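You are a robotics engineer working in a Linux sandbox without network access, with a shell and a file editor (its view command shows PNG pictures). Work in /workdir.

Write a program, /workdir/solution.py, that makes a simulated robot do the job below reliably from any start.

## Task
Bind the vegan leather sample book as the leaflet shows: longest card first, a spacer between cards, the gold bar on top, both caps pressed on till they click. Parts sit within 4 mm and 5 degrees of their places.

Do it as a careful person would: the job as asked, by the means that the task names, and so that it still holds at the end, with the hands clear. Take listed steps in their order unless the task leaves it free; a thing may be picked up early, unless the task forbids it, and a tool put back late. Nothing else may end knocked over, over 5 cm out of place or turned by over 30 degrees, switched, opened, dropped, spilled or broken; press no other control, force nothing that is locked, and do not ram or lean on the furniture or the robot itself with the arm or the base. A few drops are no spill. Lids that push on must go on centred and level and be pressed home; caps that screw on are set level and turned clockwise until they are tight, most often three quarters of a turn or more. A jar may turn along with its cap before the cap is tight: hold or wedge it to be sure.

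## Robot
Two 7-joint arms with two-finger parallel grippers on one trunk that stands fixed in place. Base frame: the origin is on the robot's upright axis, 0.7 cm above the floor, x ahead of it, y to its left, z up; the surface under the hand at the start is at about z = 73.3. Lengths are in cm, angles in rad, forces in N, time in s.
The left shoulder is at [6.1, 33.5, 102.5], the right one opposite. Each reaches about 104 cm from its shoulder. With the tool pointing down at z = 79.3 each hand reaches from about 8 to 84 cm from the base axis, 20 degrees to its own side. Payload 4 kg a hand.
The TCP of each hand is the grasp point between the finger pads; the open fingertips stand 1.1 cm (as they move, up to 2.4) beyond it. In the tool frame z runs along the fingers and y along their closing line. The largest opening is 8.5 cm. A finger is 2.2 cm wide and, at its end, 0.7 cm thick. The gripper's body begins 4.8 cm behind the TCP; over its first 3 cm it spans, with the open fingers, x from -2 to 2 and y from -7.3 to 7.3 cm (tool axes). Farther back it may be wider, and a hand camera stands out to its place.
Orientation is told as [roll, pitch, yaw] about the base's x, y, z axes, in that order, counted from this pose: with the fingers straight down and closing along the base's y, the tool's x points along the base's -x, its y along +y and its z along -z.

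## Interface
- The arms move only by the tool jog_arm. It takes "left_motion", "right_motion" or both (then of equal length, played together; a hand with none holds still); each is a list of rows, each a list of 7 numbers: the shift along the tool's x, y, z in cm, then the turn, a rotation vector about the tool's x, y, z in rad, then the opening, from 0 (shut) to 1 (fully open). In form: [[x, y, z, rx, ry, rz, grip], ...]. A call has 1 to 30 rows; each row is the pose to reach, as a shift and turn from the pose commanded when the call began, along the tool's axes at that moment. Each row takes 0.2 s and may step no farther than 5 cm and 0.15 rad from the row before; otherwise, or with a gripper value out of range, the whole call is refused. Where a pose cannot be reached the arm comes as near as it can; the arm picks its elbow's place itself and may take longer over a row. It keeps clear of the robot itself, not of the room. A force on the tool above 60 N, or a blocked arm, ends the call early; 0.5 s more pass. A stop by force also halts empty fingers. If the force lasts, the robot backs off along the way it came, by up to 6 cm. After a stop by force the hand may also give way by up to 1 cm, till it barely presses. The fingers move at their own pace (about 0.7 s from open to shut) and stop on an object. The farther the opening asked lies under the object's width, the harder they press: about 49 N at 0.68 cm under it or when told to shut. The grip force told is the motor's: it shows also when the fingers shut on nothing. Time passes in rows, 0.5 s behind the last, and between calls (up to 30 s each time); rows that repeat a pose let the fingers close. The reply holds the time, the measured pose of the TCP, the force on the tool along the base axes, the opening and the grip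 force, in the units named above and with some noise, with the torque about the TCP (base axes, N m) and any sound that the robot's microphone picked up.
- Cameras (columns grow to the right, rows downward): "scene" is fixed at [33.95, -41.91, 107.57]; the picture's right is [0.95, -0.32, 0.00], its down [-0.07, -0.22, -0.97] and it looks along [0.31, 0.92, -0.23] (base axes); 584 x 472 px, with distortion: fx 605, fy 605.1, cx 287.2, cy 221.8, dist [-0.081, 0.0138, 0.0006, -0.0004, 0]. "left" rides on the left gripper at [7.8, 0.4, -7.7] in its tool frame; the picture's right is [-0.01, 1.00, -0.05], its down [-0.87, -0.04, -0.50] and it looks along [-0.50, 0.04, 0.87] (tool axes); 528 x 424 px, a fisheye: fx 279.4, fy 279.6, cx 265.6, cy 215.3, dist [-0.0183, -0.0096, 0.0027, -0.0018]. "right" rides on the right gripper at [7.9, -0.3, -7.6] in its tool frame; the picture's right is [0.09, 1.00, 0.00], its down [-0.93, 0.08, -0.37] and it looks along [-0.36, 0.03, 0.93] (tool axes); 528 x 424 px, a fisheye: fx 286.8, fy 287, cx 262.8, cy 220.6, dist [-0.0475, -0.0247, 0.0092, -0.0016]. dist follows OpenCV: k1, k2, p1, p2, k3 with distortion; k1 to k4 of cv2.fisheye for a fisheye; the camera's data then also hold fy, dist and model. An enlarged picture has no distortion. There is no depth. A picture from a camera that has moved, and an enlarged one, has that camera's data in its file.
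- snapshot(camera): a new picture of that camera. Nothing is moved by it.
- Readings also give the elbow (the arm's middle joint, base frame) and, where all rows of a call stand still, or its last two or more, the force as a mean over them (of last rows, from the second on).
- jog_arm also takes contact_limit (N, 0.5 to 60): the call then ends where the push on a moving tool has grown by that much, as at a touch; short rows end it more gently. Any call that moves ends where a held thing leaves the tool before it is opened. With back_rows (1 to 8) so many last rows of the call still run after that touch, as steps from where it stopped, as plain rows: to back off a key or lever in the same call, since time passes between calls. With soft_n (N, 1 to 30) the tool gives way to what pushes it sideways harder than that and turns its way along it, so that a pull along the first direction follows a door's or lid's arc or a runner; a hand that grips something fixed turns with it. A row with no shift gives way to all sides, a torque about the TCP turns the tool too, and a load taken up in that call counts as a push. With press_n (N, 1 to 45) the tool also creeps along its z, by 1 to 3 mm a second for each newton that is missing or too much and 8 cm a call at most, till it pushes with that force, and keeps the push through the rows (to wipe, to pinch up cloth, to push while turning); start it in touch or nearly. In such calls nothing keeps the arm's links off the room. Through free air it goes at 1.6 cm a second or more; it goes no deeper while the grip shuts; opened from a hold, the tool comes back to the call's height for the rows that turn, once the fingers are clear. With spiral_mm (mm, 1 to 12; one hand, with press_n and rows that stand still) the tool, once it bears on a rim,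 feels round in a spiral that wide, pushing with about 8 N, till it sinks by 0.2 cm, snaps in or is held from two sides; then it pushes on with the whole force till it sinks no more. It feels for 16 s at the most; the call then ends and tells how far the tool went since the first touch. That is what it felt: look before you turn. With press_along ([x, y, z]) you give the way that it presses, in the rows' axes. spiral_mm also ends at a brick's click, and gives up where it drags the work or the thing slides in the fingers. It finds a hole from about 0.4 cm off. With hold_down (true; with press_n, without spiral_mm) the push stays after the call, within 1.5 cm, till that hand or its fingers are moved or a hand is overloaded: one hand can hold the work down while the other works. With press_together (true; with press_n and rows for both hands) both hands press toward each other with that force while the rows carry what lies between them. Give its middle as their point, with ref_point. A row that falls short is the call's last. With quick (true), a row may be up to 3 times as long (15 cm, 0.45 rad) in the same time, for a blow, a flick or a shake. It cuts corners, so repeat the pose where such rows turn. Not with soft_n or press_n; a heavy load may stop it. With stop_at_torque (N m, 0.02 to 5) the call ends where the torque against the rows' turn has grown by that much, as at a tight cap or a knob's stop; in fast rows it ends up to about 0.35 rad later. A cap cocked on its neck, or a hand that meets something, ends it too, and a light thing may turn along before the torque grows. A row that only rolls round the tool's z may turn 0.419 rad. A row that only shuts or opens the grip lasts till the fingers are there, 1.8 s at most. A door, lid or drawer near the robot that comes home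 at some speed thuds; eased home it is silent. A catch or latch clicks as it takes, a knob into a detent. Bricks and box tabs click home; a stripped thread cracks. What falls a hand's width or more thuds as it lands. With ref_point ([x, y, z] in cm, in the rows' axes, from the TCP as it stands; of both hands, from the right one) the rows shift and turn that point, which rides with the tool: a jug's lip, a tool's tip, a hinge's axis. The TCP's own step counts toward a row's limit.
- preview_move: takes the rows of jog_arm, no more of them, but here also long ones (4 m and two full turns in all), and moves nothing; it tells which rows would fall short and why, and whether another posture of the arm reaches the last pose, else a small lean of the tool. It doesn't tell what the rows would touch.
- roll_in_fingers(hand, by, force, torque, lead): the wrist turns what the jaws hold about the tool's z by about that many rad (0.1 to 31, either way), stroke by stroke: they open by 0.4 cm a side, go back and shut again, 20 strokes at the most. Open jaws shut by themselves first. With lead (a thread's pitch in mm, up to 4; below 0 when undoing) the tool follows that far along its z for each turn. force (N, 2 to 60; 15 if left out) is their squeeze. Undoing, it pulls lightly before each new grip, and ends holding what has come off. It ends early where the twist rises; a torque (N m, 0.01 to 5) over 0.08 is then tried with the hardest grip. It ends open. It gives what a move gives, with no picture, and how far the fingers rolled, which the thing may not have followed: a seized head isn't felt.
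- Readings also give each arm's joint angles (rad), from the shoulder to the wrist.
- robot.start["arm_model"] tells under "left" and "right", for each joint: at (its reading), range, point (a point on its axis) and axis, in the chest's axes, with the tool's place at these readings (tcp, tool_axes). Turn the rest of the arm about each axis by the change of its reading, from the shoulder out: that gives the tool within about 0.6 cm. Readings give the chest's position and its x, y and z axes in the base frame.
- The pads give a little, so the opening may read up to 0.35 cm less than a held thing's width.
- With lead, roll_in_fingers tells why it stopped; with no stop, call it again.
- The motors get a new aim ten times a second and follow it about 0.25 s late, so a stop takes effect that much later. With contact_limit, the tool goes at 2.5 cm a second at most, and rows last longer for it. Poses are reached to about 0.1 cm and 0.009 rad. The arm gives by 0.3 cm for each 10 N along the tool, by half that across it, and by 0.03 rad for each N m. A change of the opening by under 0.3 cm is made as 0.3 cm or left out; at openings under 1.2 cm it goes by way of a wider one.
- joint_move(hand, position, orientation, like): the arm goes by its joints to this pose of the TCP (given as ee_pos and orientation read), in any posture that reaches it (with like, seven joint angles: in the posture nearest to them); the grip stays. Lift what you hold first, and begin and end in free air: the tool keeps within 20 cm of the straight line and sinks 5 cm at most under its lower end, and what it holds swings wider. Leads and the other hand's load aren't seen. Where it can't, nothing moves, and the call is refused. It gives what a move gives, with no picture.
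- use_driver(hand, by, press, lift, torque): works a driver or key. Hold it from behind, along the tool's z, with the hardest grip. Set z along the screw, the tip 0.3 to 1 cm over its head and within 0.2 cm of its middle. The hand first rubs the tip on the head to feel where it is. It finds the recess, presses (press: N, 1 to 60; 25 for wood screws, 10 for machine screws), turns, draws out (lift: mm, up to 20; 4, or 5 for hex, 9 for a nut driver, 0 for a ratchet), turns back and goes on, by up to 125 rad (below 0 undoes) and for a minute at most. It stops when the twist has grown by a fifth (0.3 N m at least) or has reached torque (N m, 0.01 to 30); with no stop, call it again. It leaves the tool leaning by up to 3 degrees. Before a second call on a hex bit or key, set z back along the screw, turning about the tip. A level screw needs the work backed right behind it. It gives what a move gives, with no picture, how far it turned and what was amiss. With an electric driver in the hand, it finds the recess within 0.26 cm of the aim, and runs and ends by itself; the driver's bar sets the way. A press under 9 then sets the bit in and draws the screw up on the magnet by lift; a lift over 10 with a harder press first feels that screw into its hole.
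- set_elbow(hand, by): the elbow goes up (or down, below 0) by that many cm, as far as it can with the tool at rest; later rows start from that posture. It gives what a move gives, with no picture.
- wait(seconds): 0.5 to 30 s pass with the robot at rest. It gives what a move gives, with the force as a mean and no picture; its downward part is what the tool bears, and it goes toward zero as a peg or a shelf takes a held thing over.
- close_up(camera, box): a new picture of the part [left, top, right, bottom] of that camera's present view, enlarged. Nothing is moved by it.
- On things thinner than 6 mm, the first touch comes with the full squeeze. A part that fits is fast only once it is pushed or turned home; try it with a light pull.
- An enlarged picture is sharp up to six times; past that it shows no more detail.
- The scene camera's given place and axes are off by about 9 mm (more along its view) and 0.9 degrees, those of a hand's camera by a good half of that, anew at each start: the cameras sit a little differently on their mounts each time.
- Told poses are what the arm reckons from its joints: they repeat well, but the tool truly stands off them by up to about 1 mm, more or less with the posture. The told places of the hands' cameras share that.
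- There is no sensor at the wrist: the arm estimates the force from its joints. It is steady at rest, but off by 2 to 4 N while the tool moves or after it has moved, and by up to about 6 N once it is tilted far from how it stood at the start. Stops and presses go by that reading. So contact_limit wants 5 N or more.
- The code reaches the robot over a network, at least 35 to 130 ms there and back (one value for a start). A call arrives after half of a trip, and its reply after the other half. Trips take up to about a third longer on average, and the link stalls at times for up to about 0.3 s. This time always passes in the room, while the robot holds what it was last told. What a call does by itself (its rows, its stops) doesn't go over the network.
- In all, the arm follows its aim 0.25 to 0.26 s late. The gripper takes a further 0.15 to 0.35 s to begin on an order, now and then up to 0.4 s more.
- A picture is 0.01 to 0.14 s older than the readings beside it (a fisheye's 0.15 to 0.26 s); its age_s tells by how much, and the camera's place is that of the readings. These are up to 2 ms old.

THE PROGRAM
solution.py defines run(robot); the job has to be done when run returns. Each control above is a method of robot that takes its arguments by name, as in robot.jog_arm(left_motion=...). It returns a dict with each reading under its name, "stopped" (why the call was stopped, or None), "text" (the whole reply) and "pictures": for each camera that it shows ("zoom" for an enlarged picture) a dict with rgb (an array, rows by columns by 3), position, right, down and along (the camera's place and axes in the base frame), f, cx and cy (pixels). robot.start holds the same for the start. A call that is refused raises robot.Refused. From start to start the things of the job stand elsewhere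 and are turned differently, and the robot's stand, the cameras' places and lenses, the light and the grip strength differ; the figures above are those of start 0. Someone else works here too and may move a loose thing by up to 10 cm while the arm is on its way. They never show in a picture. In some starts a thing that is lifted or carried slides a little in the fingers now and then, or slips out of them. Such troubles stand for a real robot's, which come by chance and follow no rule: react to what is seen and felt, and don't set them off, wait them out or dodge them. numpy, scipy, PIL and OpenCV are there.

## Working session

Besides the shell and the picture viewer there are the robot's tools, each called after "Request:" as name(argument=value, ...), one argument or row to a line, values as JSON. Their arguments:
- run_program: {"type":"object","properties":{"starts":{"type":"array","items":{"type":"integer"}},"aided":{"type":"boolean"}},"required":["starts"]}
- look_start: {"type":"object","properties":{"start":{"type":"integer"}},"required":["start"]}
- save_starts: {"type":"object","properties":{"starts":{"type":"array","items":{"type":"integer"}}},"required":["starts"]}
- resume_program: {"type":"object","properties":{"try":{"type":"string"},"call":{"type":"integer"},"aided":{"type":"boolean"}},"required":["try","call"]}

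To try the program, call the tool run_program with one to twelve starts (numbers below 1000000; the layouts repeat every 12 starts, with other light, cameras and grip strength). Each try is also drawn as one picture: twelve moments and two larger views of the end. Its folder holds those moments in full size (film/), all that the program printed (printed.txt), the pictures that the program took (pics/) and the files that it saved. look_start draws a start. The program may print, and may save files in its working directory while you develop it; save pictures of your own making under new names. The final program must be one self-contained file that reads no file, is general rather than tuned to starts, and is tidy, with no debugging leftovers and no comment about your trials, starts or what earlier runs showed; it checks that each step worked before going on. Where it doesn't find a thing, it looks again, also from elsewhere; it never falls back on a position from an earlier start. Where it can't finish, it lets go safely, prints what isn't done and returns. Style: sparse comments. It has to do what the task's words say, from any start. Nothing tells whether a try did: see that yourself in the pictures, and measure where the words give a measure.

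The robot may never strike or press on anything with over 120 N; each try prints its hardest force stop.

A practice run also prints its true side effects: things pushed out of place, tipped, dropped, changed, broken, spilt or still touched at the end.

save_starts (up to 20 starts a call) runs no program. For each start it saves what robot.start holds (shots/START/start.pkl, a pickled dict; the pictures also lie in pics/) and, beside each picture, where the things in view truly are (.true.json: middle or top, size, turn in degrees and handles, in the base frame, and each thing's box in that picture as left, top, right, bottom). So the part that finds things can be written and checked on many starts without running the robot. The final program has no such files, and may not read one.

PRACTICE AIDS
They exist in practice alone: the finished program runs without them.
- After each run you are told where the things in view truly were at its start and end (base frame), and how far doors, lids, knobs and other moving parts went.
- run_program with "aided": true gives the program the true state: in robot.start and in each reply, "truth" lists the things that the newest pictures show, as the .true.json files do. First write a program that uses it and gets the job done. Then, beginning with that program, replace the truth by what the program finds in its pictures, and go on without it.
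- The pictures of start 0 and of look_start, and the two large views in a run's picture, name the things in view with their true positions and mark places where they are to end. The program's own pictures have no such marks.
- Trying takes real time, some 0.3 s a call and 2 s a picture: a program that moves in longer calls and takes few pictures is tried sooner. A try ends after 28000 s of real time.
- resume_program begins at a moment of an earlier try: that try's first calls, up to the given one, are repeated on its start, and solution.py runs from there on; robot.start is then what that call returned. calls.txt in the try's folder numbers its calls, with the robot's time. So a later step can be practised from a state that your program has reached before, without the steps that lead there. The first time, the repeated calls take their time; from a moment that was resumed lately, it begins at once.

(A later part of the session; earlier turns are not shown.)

Request:
run_program(
  starts=[0],
  aided=true,
)

```text
start 0: the program ran to its end; ended at 10 s after 15 calls; force stops 0; side effects: none; picture: runs/002_start0/film.png
truly, at the start (base frame, cm): sample book base middle [80.7, 35.2, 76.9], turned -86.0 degrees; cork sample card middle [74.2, 61.5, 75.3], turned -111.0 degrees; spacer strip middle [60.4, 45.5, 75.2], turned -23.0 degrees; vinyl sample card middle [71.4, 20.1, 75.3], turned -107.0 degrees; spacer strip middle [58.8, 41.4, 75.2], turned -16.0 degrees; pineapple sample card middle [69.3, 11.1, 75.3], turned -107.0 degrees; spacer strip middle [57.0, 37.3, 75.2], turned -11.0 degrees; grape sample card middle [72.7, 52.2, 75.3], turned -111.0 degrees; spacer strip middle [55.4, 32.4, 75.2], turned 174.0 degrees; cactus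 sample card middle [57.1, 24.5, 75.3], turned -107.0 degrees; spacer strip middle [67.2, 42.8, 75.2], turned -12.0 degrees; mushroom sample card middle [61.4, 66.4, 75.3], turned -111.0 degrees; spacer strip middle [65.0, 38.4, 75.2], turned 164.0 degrees; algae sample card middle [55.6, 15.3, 75.3], turned -107.0 degrees; spacer strip middle [63.4, 33.9, 75.2], turned 147.0 degrees; apple sample card middle [59.2, 57.4, 75.3], turned -111.0 degrees
truly, at the end (base frame, cm): sample book base middle [80.7, 35.2, 76.9], turned -86.0 degrees; cork sample card middle [74.2, 61.5, 75.3], turned -111.0 degrees; spacer strip middle [60.4, 45.5, 75.2], turned -23.0 degrees; vinyl sample card middle [71.4, 20.1, 75.3], turned -107.0 degrees; spacer strip middle [58.8, 41.4, 75.2], turned -16.0 degrees; pineapple sample card middle [69.3, 11.1, 75.3], turned -107.0 degrees; spacer strip middle [57.0, 37.3, 75.2], turned -11.0 degrees; grape sample card middle [72.7, 52.2, 75.3], turned -111.0 degrees; spacer strip middle [55.4, 32.4, 75.2], turned 174.0 degrees; cactus sample card middle [57.1, 24.5, 75.3], turned -107.0 degrees; spacer strip middle [67.2, 42.8, 75.2], turned -12.0 degrees; mushroom sample card middle [61.4, 66.4, 75.3], turned -111.0 degrees; spacer strip middle [65.0, 38.4, 75.2], turned 164.0 degrees; algae sample card middle [55.6, 15.3, 75.3], turned -107.0 degrees; spacer strip middle [63.4, 33.9, 75.2], turned 147.0 degrees; apple sample card middle [59.2, 57.4, 75.3], turned -111.0 degrees
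lder); short by 11.8 cm and 0.0 rad; no clear posture reaches the last pose from here)', 'left hand would fall short': 'row 1, 2, 3 (row 1: joint 4 at its end (1 is at the shoulder); short by 11.8 cm and 0.0 rad; no clear posture reaches the last pose from here)', 'truth': [{'name': 'sample book base', 'centre': [80.7, 35.2, 76.9], 'size': [7.1, 16.3, 7.3], 'yaw': -86.0, 'tilt': 0, 'foot_top_z': [73.3, 80.6]}, {'name': 'cork sample card', 'centre': [74.2, 61.5, 75.3], 'size': [5.5, 15.0, 0.5], 'yaw': -111.0, 'tilt': 0, 'foot_top_z': [75.1, 75.6]}, {'name': 'spacer strip', 'centre': [60.4, 45.5, 75.2], 'size': [5.5, 2.0, 0.3], 'yaw': -23.0, 'tilt': 0, 'foot_top_z': [75.1, 75.4]}, {'name': 'vinyl sample card', 'centre': [71.4, 20.1, 75.3], 'size': [5.5, 13.7, 0.5], 'yaw': -107.0, 'tilt': 0, 'foot_top_z': [75.1, 75.6]}, {'name': 'spacer strip', 'centre': [58.8, 41.4, 75.2], 'size': [5.5, 2.0, 0.3], 'yaw': -16.0, 'tilt': 0, 'foot_top_z': [75.1, 75.4]}, {'name': 'pineapple sample card', 'centre': [69.3, 11.1, 75.3], 'size': [5.5, 12.4, 0.5], 'yaw': -107.0, 'tilt': 0, 'foot_top_z': [75.1, 75.6]}, {'name': 'spacer strip', 'centre': [57.0, 37.3, 75.2], 'size': [5.5, 2.0, 0.3], 'yaw': -11.0, 'tilt': 0, 'foot_top_z': [75.1, 75.4]}, {'name': 'grape sample card', 'centre': [72.7, 52.2, 75.3], 'size': [5.5, 11.1, 0.5], 'yaw': -111.0, 'tilt': 0, 'foot_top_z': [75.1, 75.6]}, {'name': 'spacer strip', 'centre': [55.4, 32.4, 75.2], 'size': [5.5, 2.0, 0.3], 'yaw': 174.0, 'tilt': 0, 'foot_top_z': [75.1, 75.4]}, {'name': 'cactus sample card', 'centre': [57.1, 24.5, 75.3], 'size': [5.5, 9.8, 0.5], 'yaw': -107.0, 'tilt': 0, 'foot_top_z': [75.1, 75.6]}, {'name': 'spacer strip', 'centre': [67.2, 42.8, 75.2], 'size': [5.5, 2.0, 0.3], 'yaw': -12.0, 'tilt': 0, 'foot_top_z': [75.1, 75.4]}, {'name':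 'mushroom sample card', 'centre': [61.4, 66.4, 75.3], 'size': [5.5, 8.6, 0.5], 'yaw': -111.0, 'tilt': 0, 'foot_top_z': [75.1, 75.6]}, {'name': 'spacer strip', 'centre': [65.0, 38.4, 75.2], 'size': [5.5, 2.0, 0.3], 'yaw': 164.0, 'tilt': 0, 'foot_top_z': [75.1, 75.4]}, {'name': 'algae sample card', 'centre': [55.6, 15.3, 75.3], 'size': [5.5, 7.3, 0.5], 'yaw': -107.0, 'tilt': 0, 'foot_top_z': [75.1, 75.6]}, {'name': 'spacer strip', 'centre': [63.4, 33.9, 75.2], 'size': [5.5, 2.0, 0.3], 'yaw': 147.0, 'tilt': 0, 'foot_top_z': [75.1, 75.4]}, {'name': 'apple sample card', 'centre': [59.2, 57.4, 75.3], 'size': [5.5, 6.0, 0.5], 'yaw': -111.0, 'tilt': 0, 'foot_top_z': [75.1, 75.6]}], 'pictures': {}}
```

```bash
cd /workdir; ls -R runs/002_start0; cut -c1-400 runs/002_start0/printed.txt | head -120; cat runs/002_start0/calls.txt | cut -c1-200
```

```text
runs/002_start0:
calls.txt
ex.pkl
film
film.png
pics
printed.txt
solution.py

runs/002_start0/film:
00_0s.png
01_0s.png
02_0s.png
03_5s.png
04_5s.png
05_5s.png
06_5s.png
07_5s.png
08_5s.png
09_10s.png
10_10s.png
11_10s.png

runs/002_start0/pics:
000_left.json
000_left.png
000_right.json
000_right.png
000_scene.json
000_scene.png
001_zoom.json
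001_zoom.png
002_zoom.json
002_zoom.png
003_zoom.json
003_zoom.png
005_left.json
005_left.png
006_zoom.json
006_zoom.png
009_left.json
009_left.png
011_left.json
011_left.png
012_zoom.json
012_zoom.png
014_left.json
014_left.png
015_zoom.json
015_zoom.png
2.02 times; it has an f, cx and cy of its own
go [ 70.  40. 100.] 1.1763505935668945 [70.11, 40.06, 99.92] [0.003, -0.499, 0.0] None []
clock: 2.9
left_ee_pos: [70.11, 40.06, 99.92]
left_orientation: [0.003, -0.499, 0.0]
left_wrist_force: [-2.3, 0.1, 0.9]
left_torque: [-0.09, -0.09, -0.01]
left_grip_width: 8.52
left_gripper_force: 0.2
left_joint angles: [0.162, 0.539, 0.494, 1.463, -0.511, 0.749, -2.635]
left_elbow: [27.72, 30.11, 138.41]
right_ee_pos: [37.24, 5.08, 101.18]
right_orientation: [0.0, 0.0, 0.0]
right_wrist_force: [-0.1, 0.0, 0.2]
right_torque: [0.04, -0.04, -0.06]
right_grip_width: 8.52
right_gripper_force: 0.1
right_joint angles: [0.895, 0.464, 0.023, 1.361, -0.01, 1.316, 2.271]
right_elbow: [18.2, -18.6, 140.1]
left joints allow a turn about the tool's z of: [6.283, -0.698]
chest position: [-0.03, 0.0, 102.49]
chest axes: [[1.0, 0.0, 0.0001], [0.0, 1.0, 0.0], [-0.0001, 0.0, 1.0]]
taken
1.56 times; it has an f, cx and cy of its own
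{'position': array([ 59.66,  40.42, 102.67]), 'right': array([-0.0143,  0.9984,  0.0535]), 'down': array([ 0.5199, -0.0383,  0.8535]), 'along': array([ 0.8541,  0.04  , -0.5185]), 'f': 435.5, 'cx': 265.3, 'cy': 359.4, 'age_s': 0.23} (528, 528, 3)
go [78. 38. 88.] 1.0147783756256104 [77.74, 38.08, 88.15] [0.002, -0.01, 0.0] None []
go [63. 38. 82.] 1.1232647895812988 [62.84, 37.99, 81.99] [-0.002, -0.014, -0.001] None []
go [62. 60. 82.] 1.0137574672698975 [61.83, 60.0, 81.97] [-0.005, -0.01, -0.002] None []
{'stopped': None, 'text': 'left hand would fall short: row 1, 2, 3 (row 1: joint 4 at its end (1 is at the shoulder); short by 11.8 cm and 0.0 rad; no clear posture reaches the last pose from here)', 'left hand would fall short': 'row 1, 2, 3 (row 1: joint 4 at its end (1 is at the shoulder); short by 11.8 cm and 0.0 rad; no clear posture reaches the last pose from here)', 'truth': [{'name': 'samp
1 0.1 s close_up
2 0.1 s close_up
3 0.2 s close_up
4 2.9 s jog_arm
5 3.0 s snapshot
6 3.0 s close_up
7 5.2 s jog_arm
8 5.3 s snapshot
9 7.7 s jog_arm
10 7.7 s snapshot
11 7.8 s close_up
12 9.9 s jog_arm
13 10.0 s snapshot
14 10.0 s close_up
15 10.1 s preview_move
```

View /workdir/runs/002_start0/film.png

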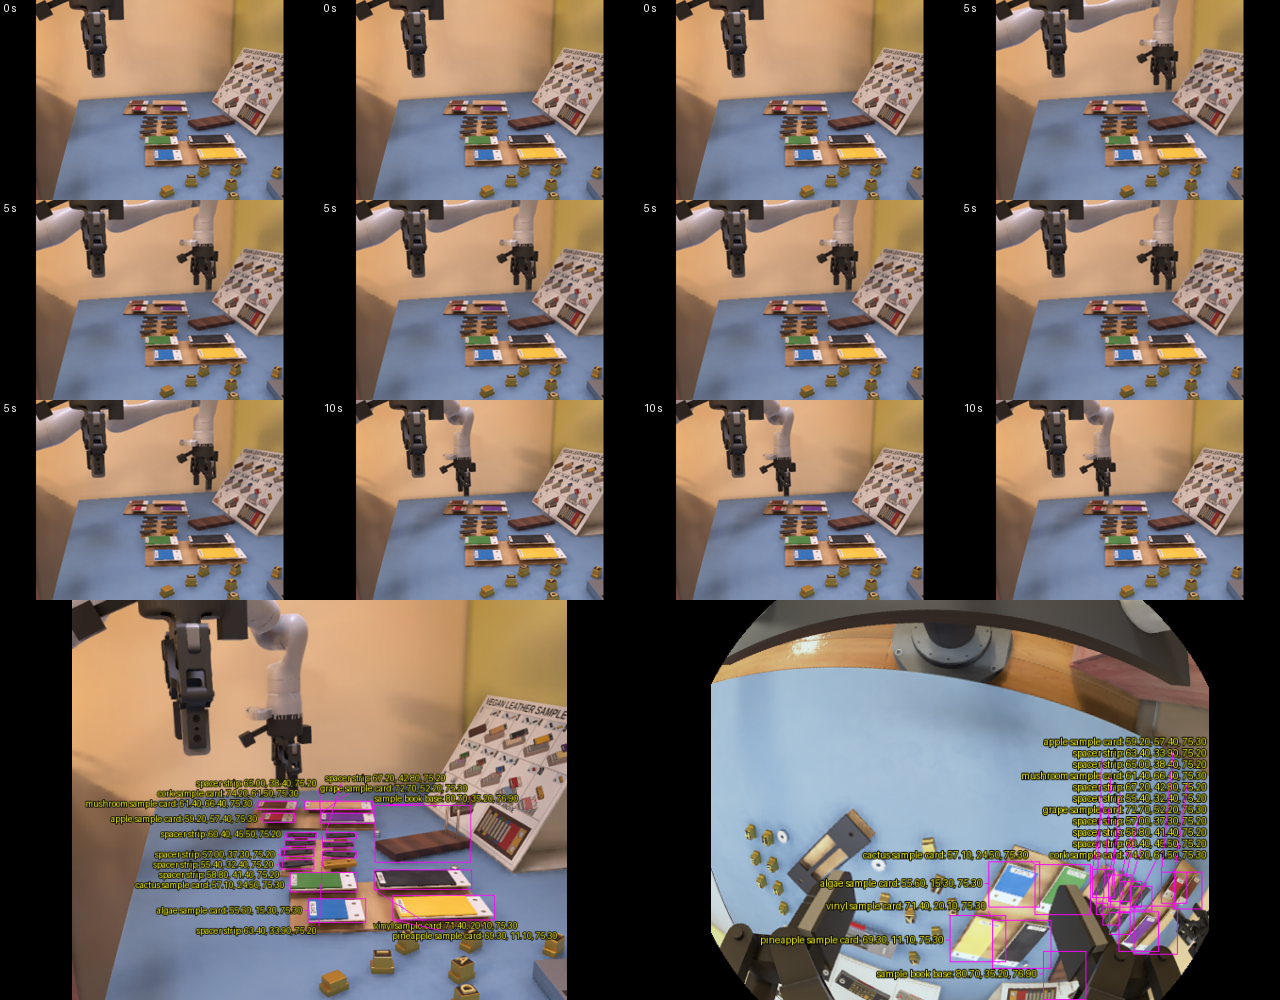

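```bash
cd /workdir; cat > tmp/mm.py <<'E'
import sys,cv2,numpy as np
out=sys.argv[1]; n=int(sys.argv[2]); fs=sys.argv[3:]
ims=[cv2.imread(f) for f in fs]
H=max(i.shape[0] for i in ims);W=max(i.shape[1] for i in ims)
M=np.zeros((H*((len(ims)+n-1)//n),W*n,3),np.uint8)
for k,i in enumerate(ims):
    y,x=k//n*H,k%n*W
    M[y:y+i.shape[0],x:x+i.shape[1]]=i
    cv2.putText(M,fs[k].split('/')[-1],(x+5,y+16),0,0.5,(0,0,255),1)
cv2.imwrite(out,M)
E
P=runs/002_start0/pics; python3 tmp/mm.py tmp/a.png 3 $P/00[1-9]*.png $P/01[1-5]*.png
```

```text
(no output)
```

View /workdir/tmp/a.png

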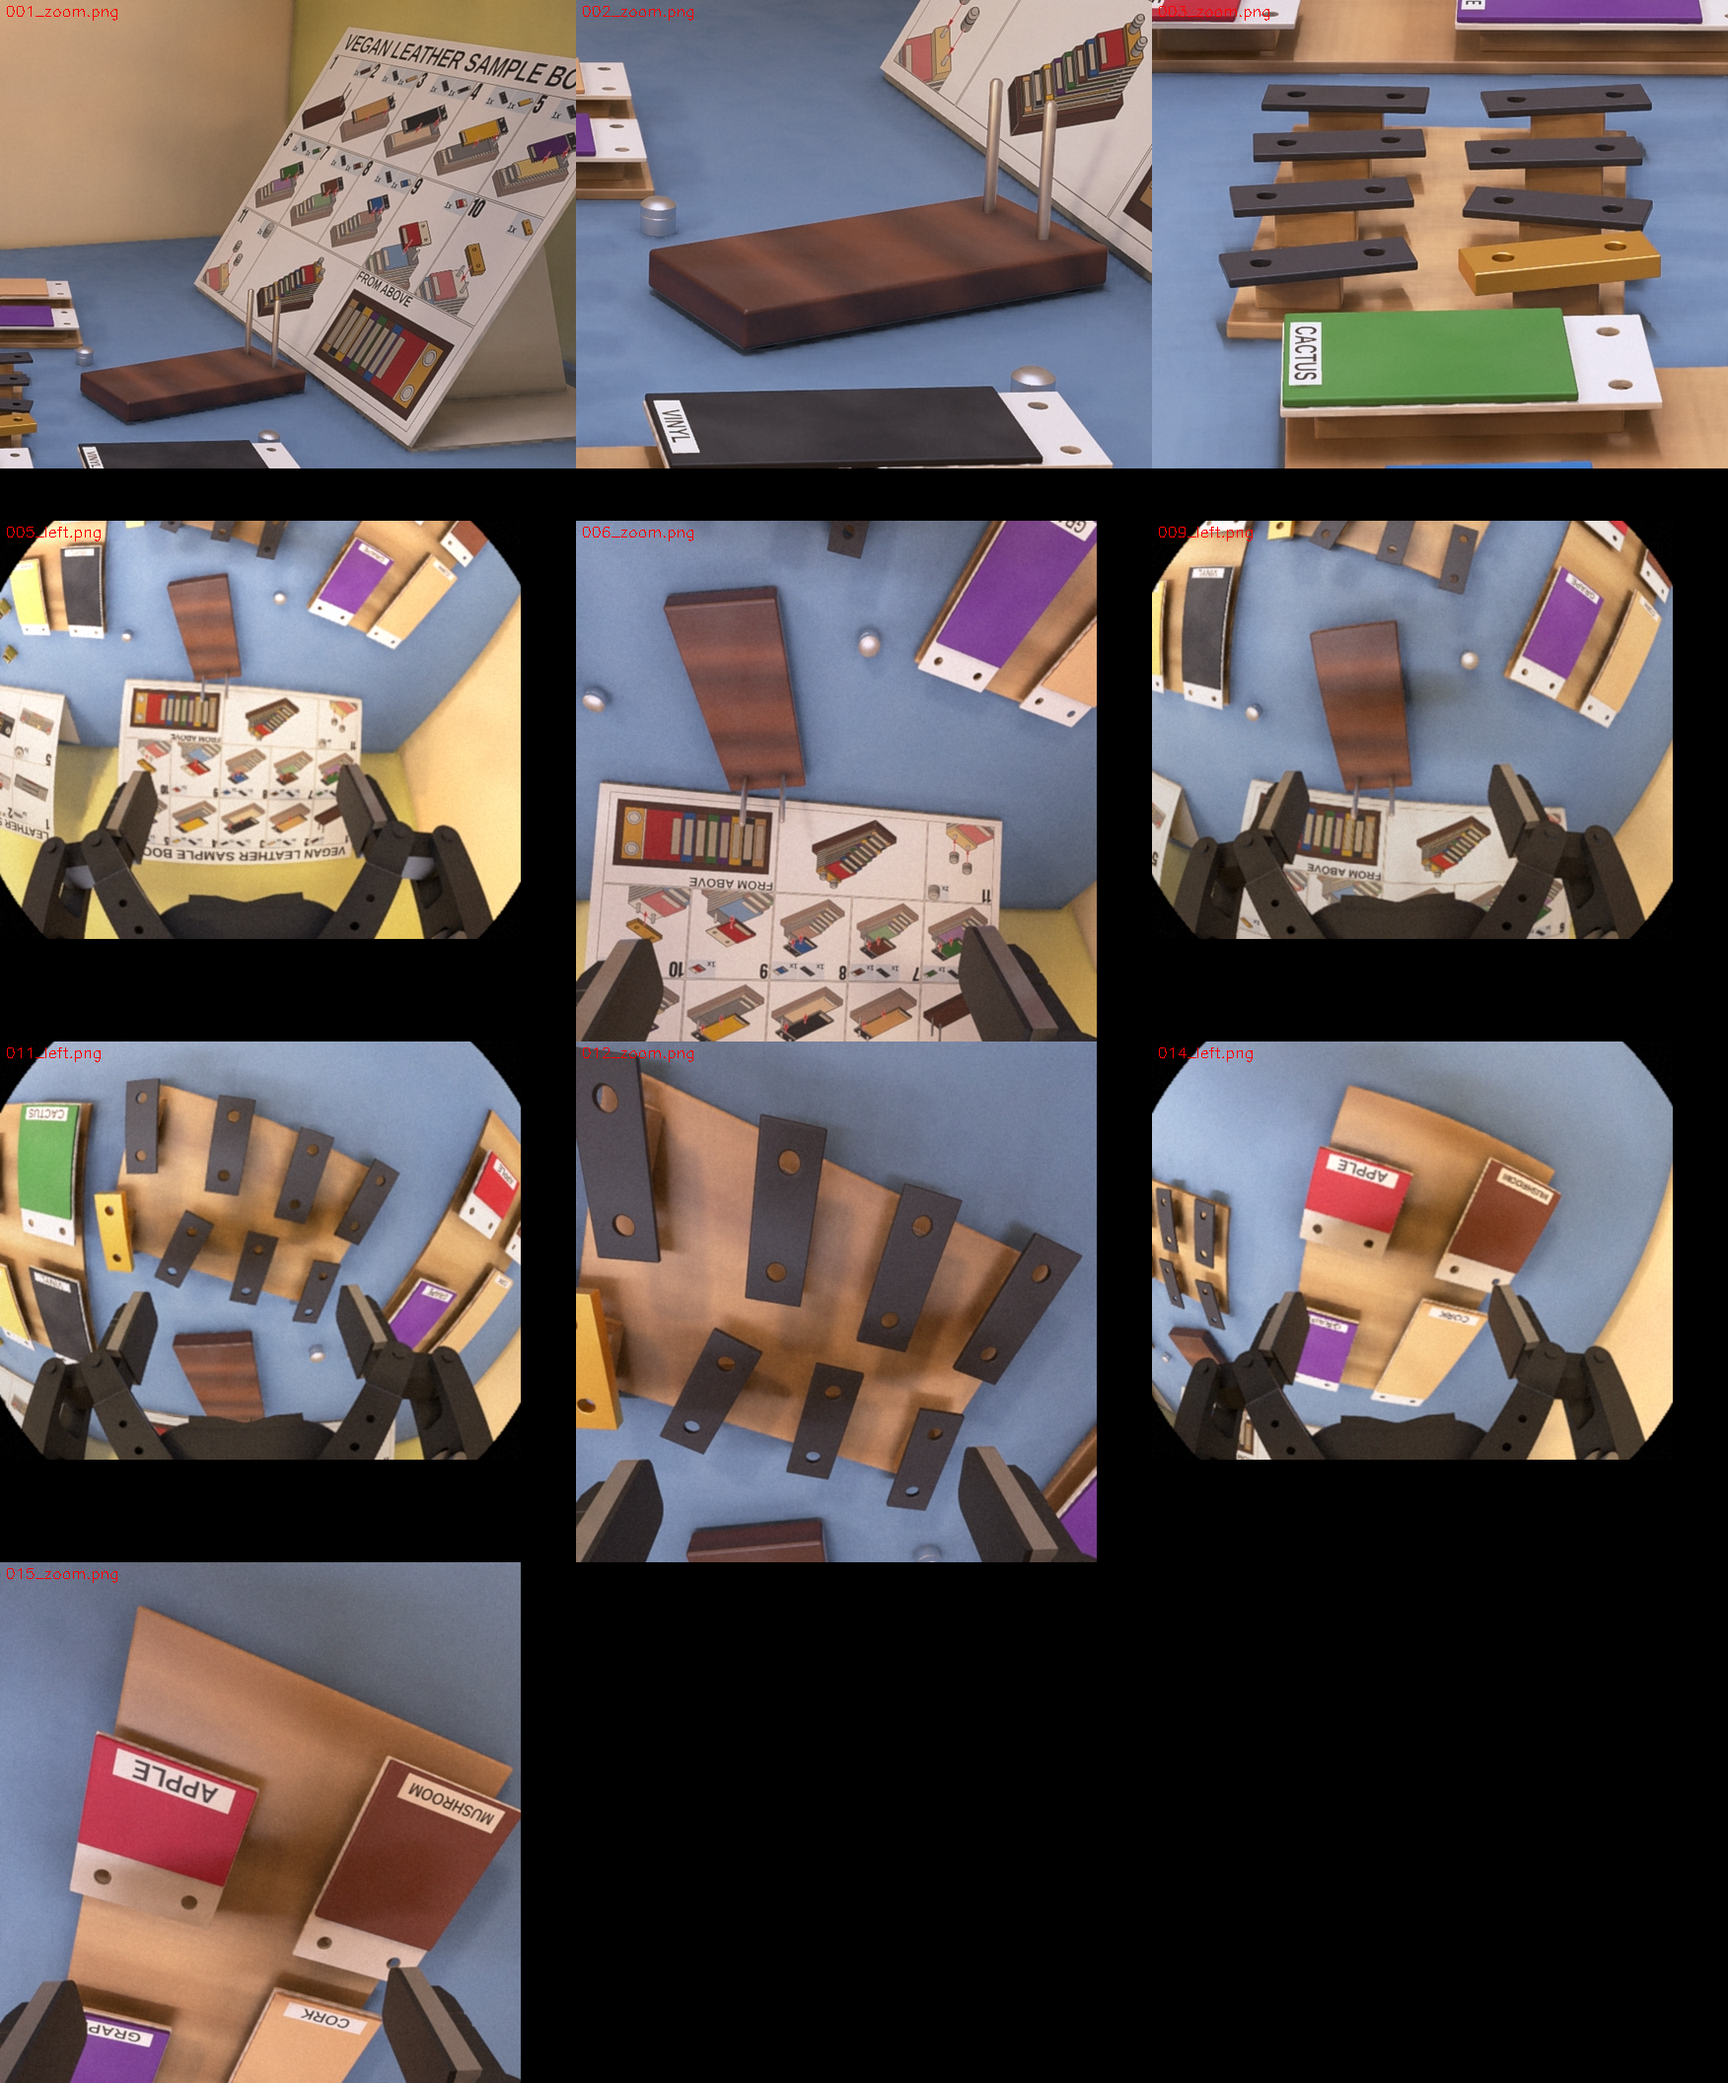

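```bash
cd /workdir; cat > lib0.py <<'E'
import numpy as np, cv2, pickle, time
from scipy.spatial.transform import Rotation as Rot
R0=np.diag([-1.,1,-1])
def Rof(o): return Rot.from_euler('xyz',o).as_matrix()@R0
def lean(psi,th):
    psi=np.radians(psi);th=np.radians(th)
    z=np.array([np.sin(th)*np.cos(psi),np.sin(th)*np.sin(psi),-np.cos(th)])
    x=np.array([np.cos(th)*np.cos(psi),np.cos(th)*np.sin(psi),np.sin(th)])
    return np.c_[x,np.cross(z,x),z]
class Arm:
    def __init__(s,robot,hand='left'):
        s.r=robot;s.h=hand;s.g=1.0;s.take(robot.start);s.pics=[]
    def take(s,r):
        s.last=r;s.p=np.array(r[s.h+'_ee_pos']);s.R=Rof(r[s.h+'_orientation'])
    def go(s,p,R=None,g=None,step=3.0,hold=0,rv=None,**kw):
        R=s.R if R is None else R; g=s.g if g is None else g
        p=np.array(p,float)
        d=s.R.T@(p-s.p); rv=Rot.from_matrix(s.R.T@R).as_rotvec() if rv is None else np.array(rv)
        n=int(max(1,np.ceil(np.linalg.norm(d)/step),np.ceil(np.linalg.norm(rv)/0.13)))
        rows=[list(d*k/n)+list(rv*k/n)+[g] for k in list(range(1,n+1))+[n]*hold]
        r=s.r.jog_arm(**{s.h+'_motion':rows},**kw)
        s.take(r);s.g=g
        print('go',p.round(2),'err',(s.p-p).round(2),Rot.from_matrix(s.R@R.T).as_rotvec().round(3),r['stopped'],r[s.h+'_joint angles'],r[s.h+'_wrist_force'],r[s.h+'_grip_width'])
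        return r
    def pic(s,box=None,tag='',cam=None):
        cam=cam or s.h
        if box is None: r=s.r.snapshot(camera=cam);p=dict(r['pictures'][cam])
        else: r=s.r.close_up(camera=cam,box=box);p=dict(r['pictures']['zoom'])
        p['tp']=s.p;p['tR']=s.R;p['tag']=tag;p['w']=s.last[s.h+'_grip_width'];p['truth']=r.get('truth');p['cam']=cam
        print('pic',len(s.pics),tag,box,p['f'],p['cx'],p['cy'],p['rgb'].shape,(s.R.T@(p['position']-s.p)).round(2),list(r.keys())[:6])
        s.pics.append(p);return p
E
cat lib0.py > solution.py; cat >> solution.py <<'E'
def run(robot):
    L=Arm(robot)
    L.go([50,42,102],lean(270,0),rv=[0,0,1.57])
    L.go([55,40,100],lean(0,0),rv=[0,0,1.57])
    P=[68,40,100];R=lean(0,30)
    for i in range(4): L.go(P,R)
    L.pic();L.pic([0,0,528,424]);L.pic([100,50,428,378])
    P=[80,38,92];R=lean(0,65)
    L.go(P,R,hold=2);L.pic([120,0,420,300],'leaflet');L.pic([160,40,280,160],'leaflet');L.pic([260,40,380,160],'leaflet')
    P=[85,36,86];R=lean(4,30)
    for i in range(3): L.go(P,R)
    L.pic();L.pic([190,150,340,300],'posts')
    for d in [[0.03,0,0],[0.06,0,0],[0.1,0,0],[0.2,0,0],[0.1,0,0],[0,0,0],[0,0.05,0],[0,0.1,0],[0,0,0],[0,0,0.1],[0,0,0]]:
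        L.go(np.array(P)+d,R)
    P=[80,36,86]
    L.go(P,R,hold=2);L.pic([190,80,340,230],'posts')
    for P,psi,th in [([58,38,86],0,30),([61,38,86],70,30),([61,38,86],-70,30),([55,38,86],0,5),([62,38,86],0,50),([58,34,86],-110,20),([58,38,86],0,30),([58,38,86],110,20)]:
        L.go(P,lean(psi,th),hold=2);L.pic([130,80,400,350],'cal')
    P=[40,38,86];R=lean(0,30)
    for g in [1,0.65,0.16,0]:
        L.go(P,R,g=g,hold=6);L.pic([140,170,390,420],'fing')
    pickle.dump(L.pics,open('ex.pkl','wb'))
E
```

```text
(no output)
```

Request:
run_program(
  starts=[0],
)

```text
start 0: the program ran to its end; ended at 63 s after 55 calls; force stops 0; side effects: none; picture: runs/003_start0/film.png
truly, at the start (base frame, cm): sample book base middle [80.7, 35.2, 76.9], turned -86.0 degrees; cork sample card middle [74.2, 61.5, 75.3], turned -111.0 degrees; spacer strip middle [60.4, 45.5, 75.2], turned -23.0 degrees; vinyl sample card middle [71.4, 20.1, 75.3], turned -107.0 degrees; spacer strip middle [58.8, 41.4, 75.2], turned -16.0 degrees; pineapple sample card middle [69.3, 11.1, 75.3], turned -107.0 degrees; spacer strip middle [57.0, 37.3, 75.2], turned -11.0 degrees; grape sample card middle [72.7, 52.2, 75.3], turned -111.0 degrees; spacer strip middle [55.4, 32.4, 75.2], turned 174.0 degrees; cactus sample card middle [57.1, 24.5, 75.3], turned -107.0 degrees; spacer strip middle [67.2, 42.8, 75.2], turned -12.0 degrees; mushroom sample card middle [61.4, 66.4, 75.3], turned -111.0 degrees; spacer strip middle [65.0, 38.4, 75.2], turned 164.0 degrees; algae sample card middle [55.6, 15.3, 75.3], turned -107.0 degrees; spacer strip middle [63.4, 33.9, 75.2], turned 147.0 degrees; apple sample card middle [59.2, 57.4, 75.3], turned -111.0 degrees
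truly, at the end (base frame, cm): sample book base middle [80.7, 35.2, 76.9], turned -86.0 degrees; cork sample card middle [74.2, 61.5, 75.3], turned -111.0 degrees; spacer strip middle [60.4, 45.5, 75.2], turned -23.0 degrees; vinyl sample card middle [71.4, 20.1, 75.3], turned -107.0 degrees; spacer strip middle [58.8, 41.4, 75.2], turned -16.0 degrees; pineapple sample card middle [69.3, 11.1, 75.3], turned -107.0 degrees; spacer strip middle [57.0, 37.3, 75.2], turned -11.0 degrees; grape sample card middle [72.7, 52.2, 75.3], turned -111.0 degrees; spacer strip middle [55.4, 32.4, 75.2], turned 174.0 degrees; cactus sample card middle [57.1, 24.5, 75.3], turned -107.0 degrees; spacer strip middle [67.2, 42.8, 75.2], turned -12.0 degrees; mushroom sample card middle [61.4, 66.4, 75.3], turned -111.0 degrees; spacer strip middle [65.0, 38.4, 75.2], turned 164.0 degrees; algae sample card middle [55.6, 15.3, 75.3], turned -107.0 degrees; spacer strip middle [63.4, 33.9, 75.2], turned 147.0 degrees; apple sample card middle [59.2, 57.4, 75.3], turned -111.0 degrees
 it has an f, cx and cy of its own', 'pictures']
go [62. 38. 86.] err [ 0.   -0.01  0.02] [ 0.002 -0.001 -0.001] None [0.073, 0.648, 0.311, 2.267, 0.405, -0.686, -0.351] [-2.0, -1.7, 2.2] 8.52
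pic 13 cal [130, 80, 400, 350] 451.7 265.3 264.5 (528, 528, 3) [ 7.79  0.44 -7.49] ['stopped', 'text', '1.62 times; it has an f, cx and cy of its own', 'pictures']
go [58. 34. 86.] err [-0.06  0.04 -0.01] [-0.005  0.001  0.001] None [-0.038, 0.806, 0.298, 1.347, 2.615, -1.276, -0.728] [1.1, 0.4, -1.1] 8.52
pic 14 cal [130, 80, 400, 350] 451.7 265.3 264.5 (528, 528, 3) [ 7.79  0.45 -7.53] ['stopped', 'text', '1.62 times; it has an f, cx and cy of its own', 'pictures']
go [58. 38. 86.] err [-0.05 -0.03  0.06] [ 0.002  0.002 -0.001] None [0.185, 0.52, 0.44, 2.091, 1.703, -0.286, -1.641] [-0.1, -0.6, 0.9] 8.52
pic 15 cal [130, 80, 400, 350] 451.7 265.3 264.5 (528, 528, 3) [ 7.83  0.45 -7.49] ['stopped', 'text', '1.62 times; it has an f, cx and cy of its own', 'pictures']
go [58. 38. 86.] err [ 0.03 -0.06  0.  ] [ 0.109 -0.075 -1.213] None [0.806, 0.815, 1.159, 1.972, 2.075, -0.55, -2.939] [0.4, -1.0, 1.7] 8.52
pic 16 cal [130, 80, 400, 350] 451.7 265.3 264.5 (528, 528, 3) [ 7.81  0.46 -7.49] ['stopped', 'text', '1.62 times; it has an f, cx and cy of its own', 'pictures']
go [40. 38. 86.] err [2.14 0.08 0.09] [-0.008  0.01   0.088] None [-0.693, 0.351, -0.625, 2.531, 2.44, 0.257, -2.351] [0.1, -1.1, 1.9] 8.52
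pic 17 fing [140, 170, 390, 420] 423.3 265.4 84.9 (528, 528, 3) [ 7.78  0.46 -7.5 ] ['stopped', 'text', '1.52 times; it has an f, cx and cy of its own', 'pictures']
go [40. 38. 86.] err [ 2.02 -0.01  0.08] [-0.008  0.01   0.079] None [-0.742, 0.363, -0.684, 2.532, 2.388, 0.271, -2.286] [0.5, -1.0, 1.7] 5.52
pic 18 fing [140, 170, 390, 420] 423.3 265.4 84.9 (528, 528, 3) [ 7.81  0.42 -7.46] ['stopped', 'text', '1.52 times; it has an f, cx and cy of its own', 'pictures']
go [40. 38. 86.] err [1.91 0.03 0.08] [-0.007  0.01   0.073] None [-0.794, 0.377, -0.744, 2.532, 2.33, 0.284, -2.218] [0.6, -1.2, 2.4] 1.4
pic 19 fing [140, 170, 390, 420] 423.3 265.4 84.9 (528, 528, 3) [ 7.81  0.44 -7.51] ['stopped', 'text', '1.52 times; it has an f, cx and cy of its own', 'pictures']
go [40. 38. 86.] err [1.83 0.05 0.13] [-0.007  0.01   0.073] None [-0.834, 0.389, -0.796, 2.534, 2.272, 0.304, -2.159] [0.9, -1.3, 1.9] 0.0
pic 20 fing [140, 170, 390, 420] 423.3 265.4 84.9 (528, 528, 3) [ 7.79  0.44 -7.47] ['stopped', 'text', '1.52 times; it has an f, cx and cy of its own', 'pictures']
```

Request:
save_starts(
  starts=[12,24,13,16,19,31,20,100003],
)

```text
shots/12: start.pkl, pics/000_scene.true.json, pics/000_right.true.json, pics/000_left.true.json
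shots/24: start.pkl, pics/000_scene.true.json, pics/000_right.true.json, pics/000_left.true.json
shots/13: start.pkl, pics/000_scene.true.json, pics/000_right.true.json, pics/000_left.true.json
shots/16: start.pkl, pics/000_scene.true.json, pics/000_right.true.json, pics/000_left.true.json
shots/19: start.pkl, pics/000_scene.true.json, pics/000_right.true.json, pics/000_left.true.json
shots/31: start.pkl, pics/000_scene.true.json, pics/000_right.true.json, pics/000_left.true.json
shots/20: start.pkl, pics/000_scene.true.json, pics/000_right.true.json, pics/000_left.true.json
shots/100003: start.pkl, pics/000_scene.true.json, pics/000_right.true.json, pics/000_left.true.json
```

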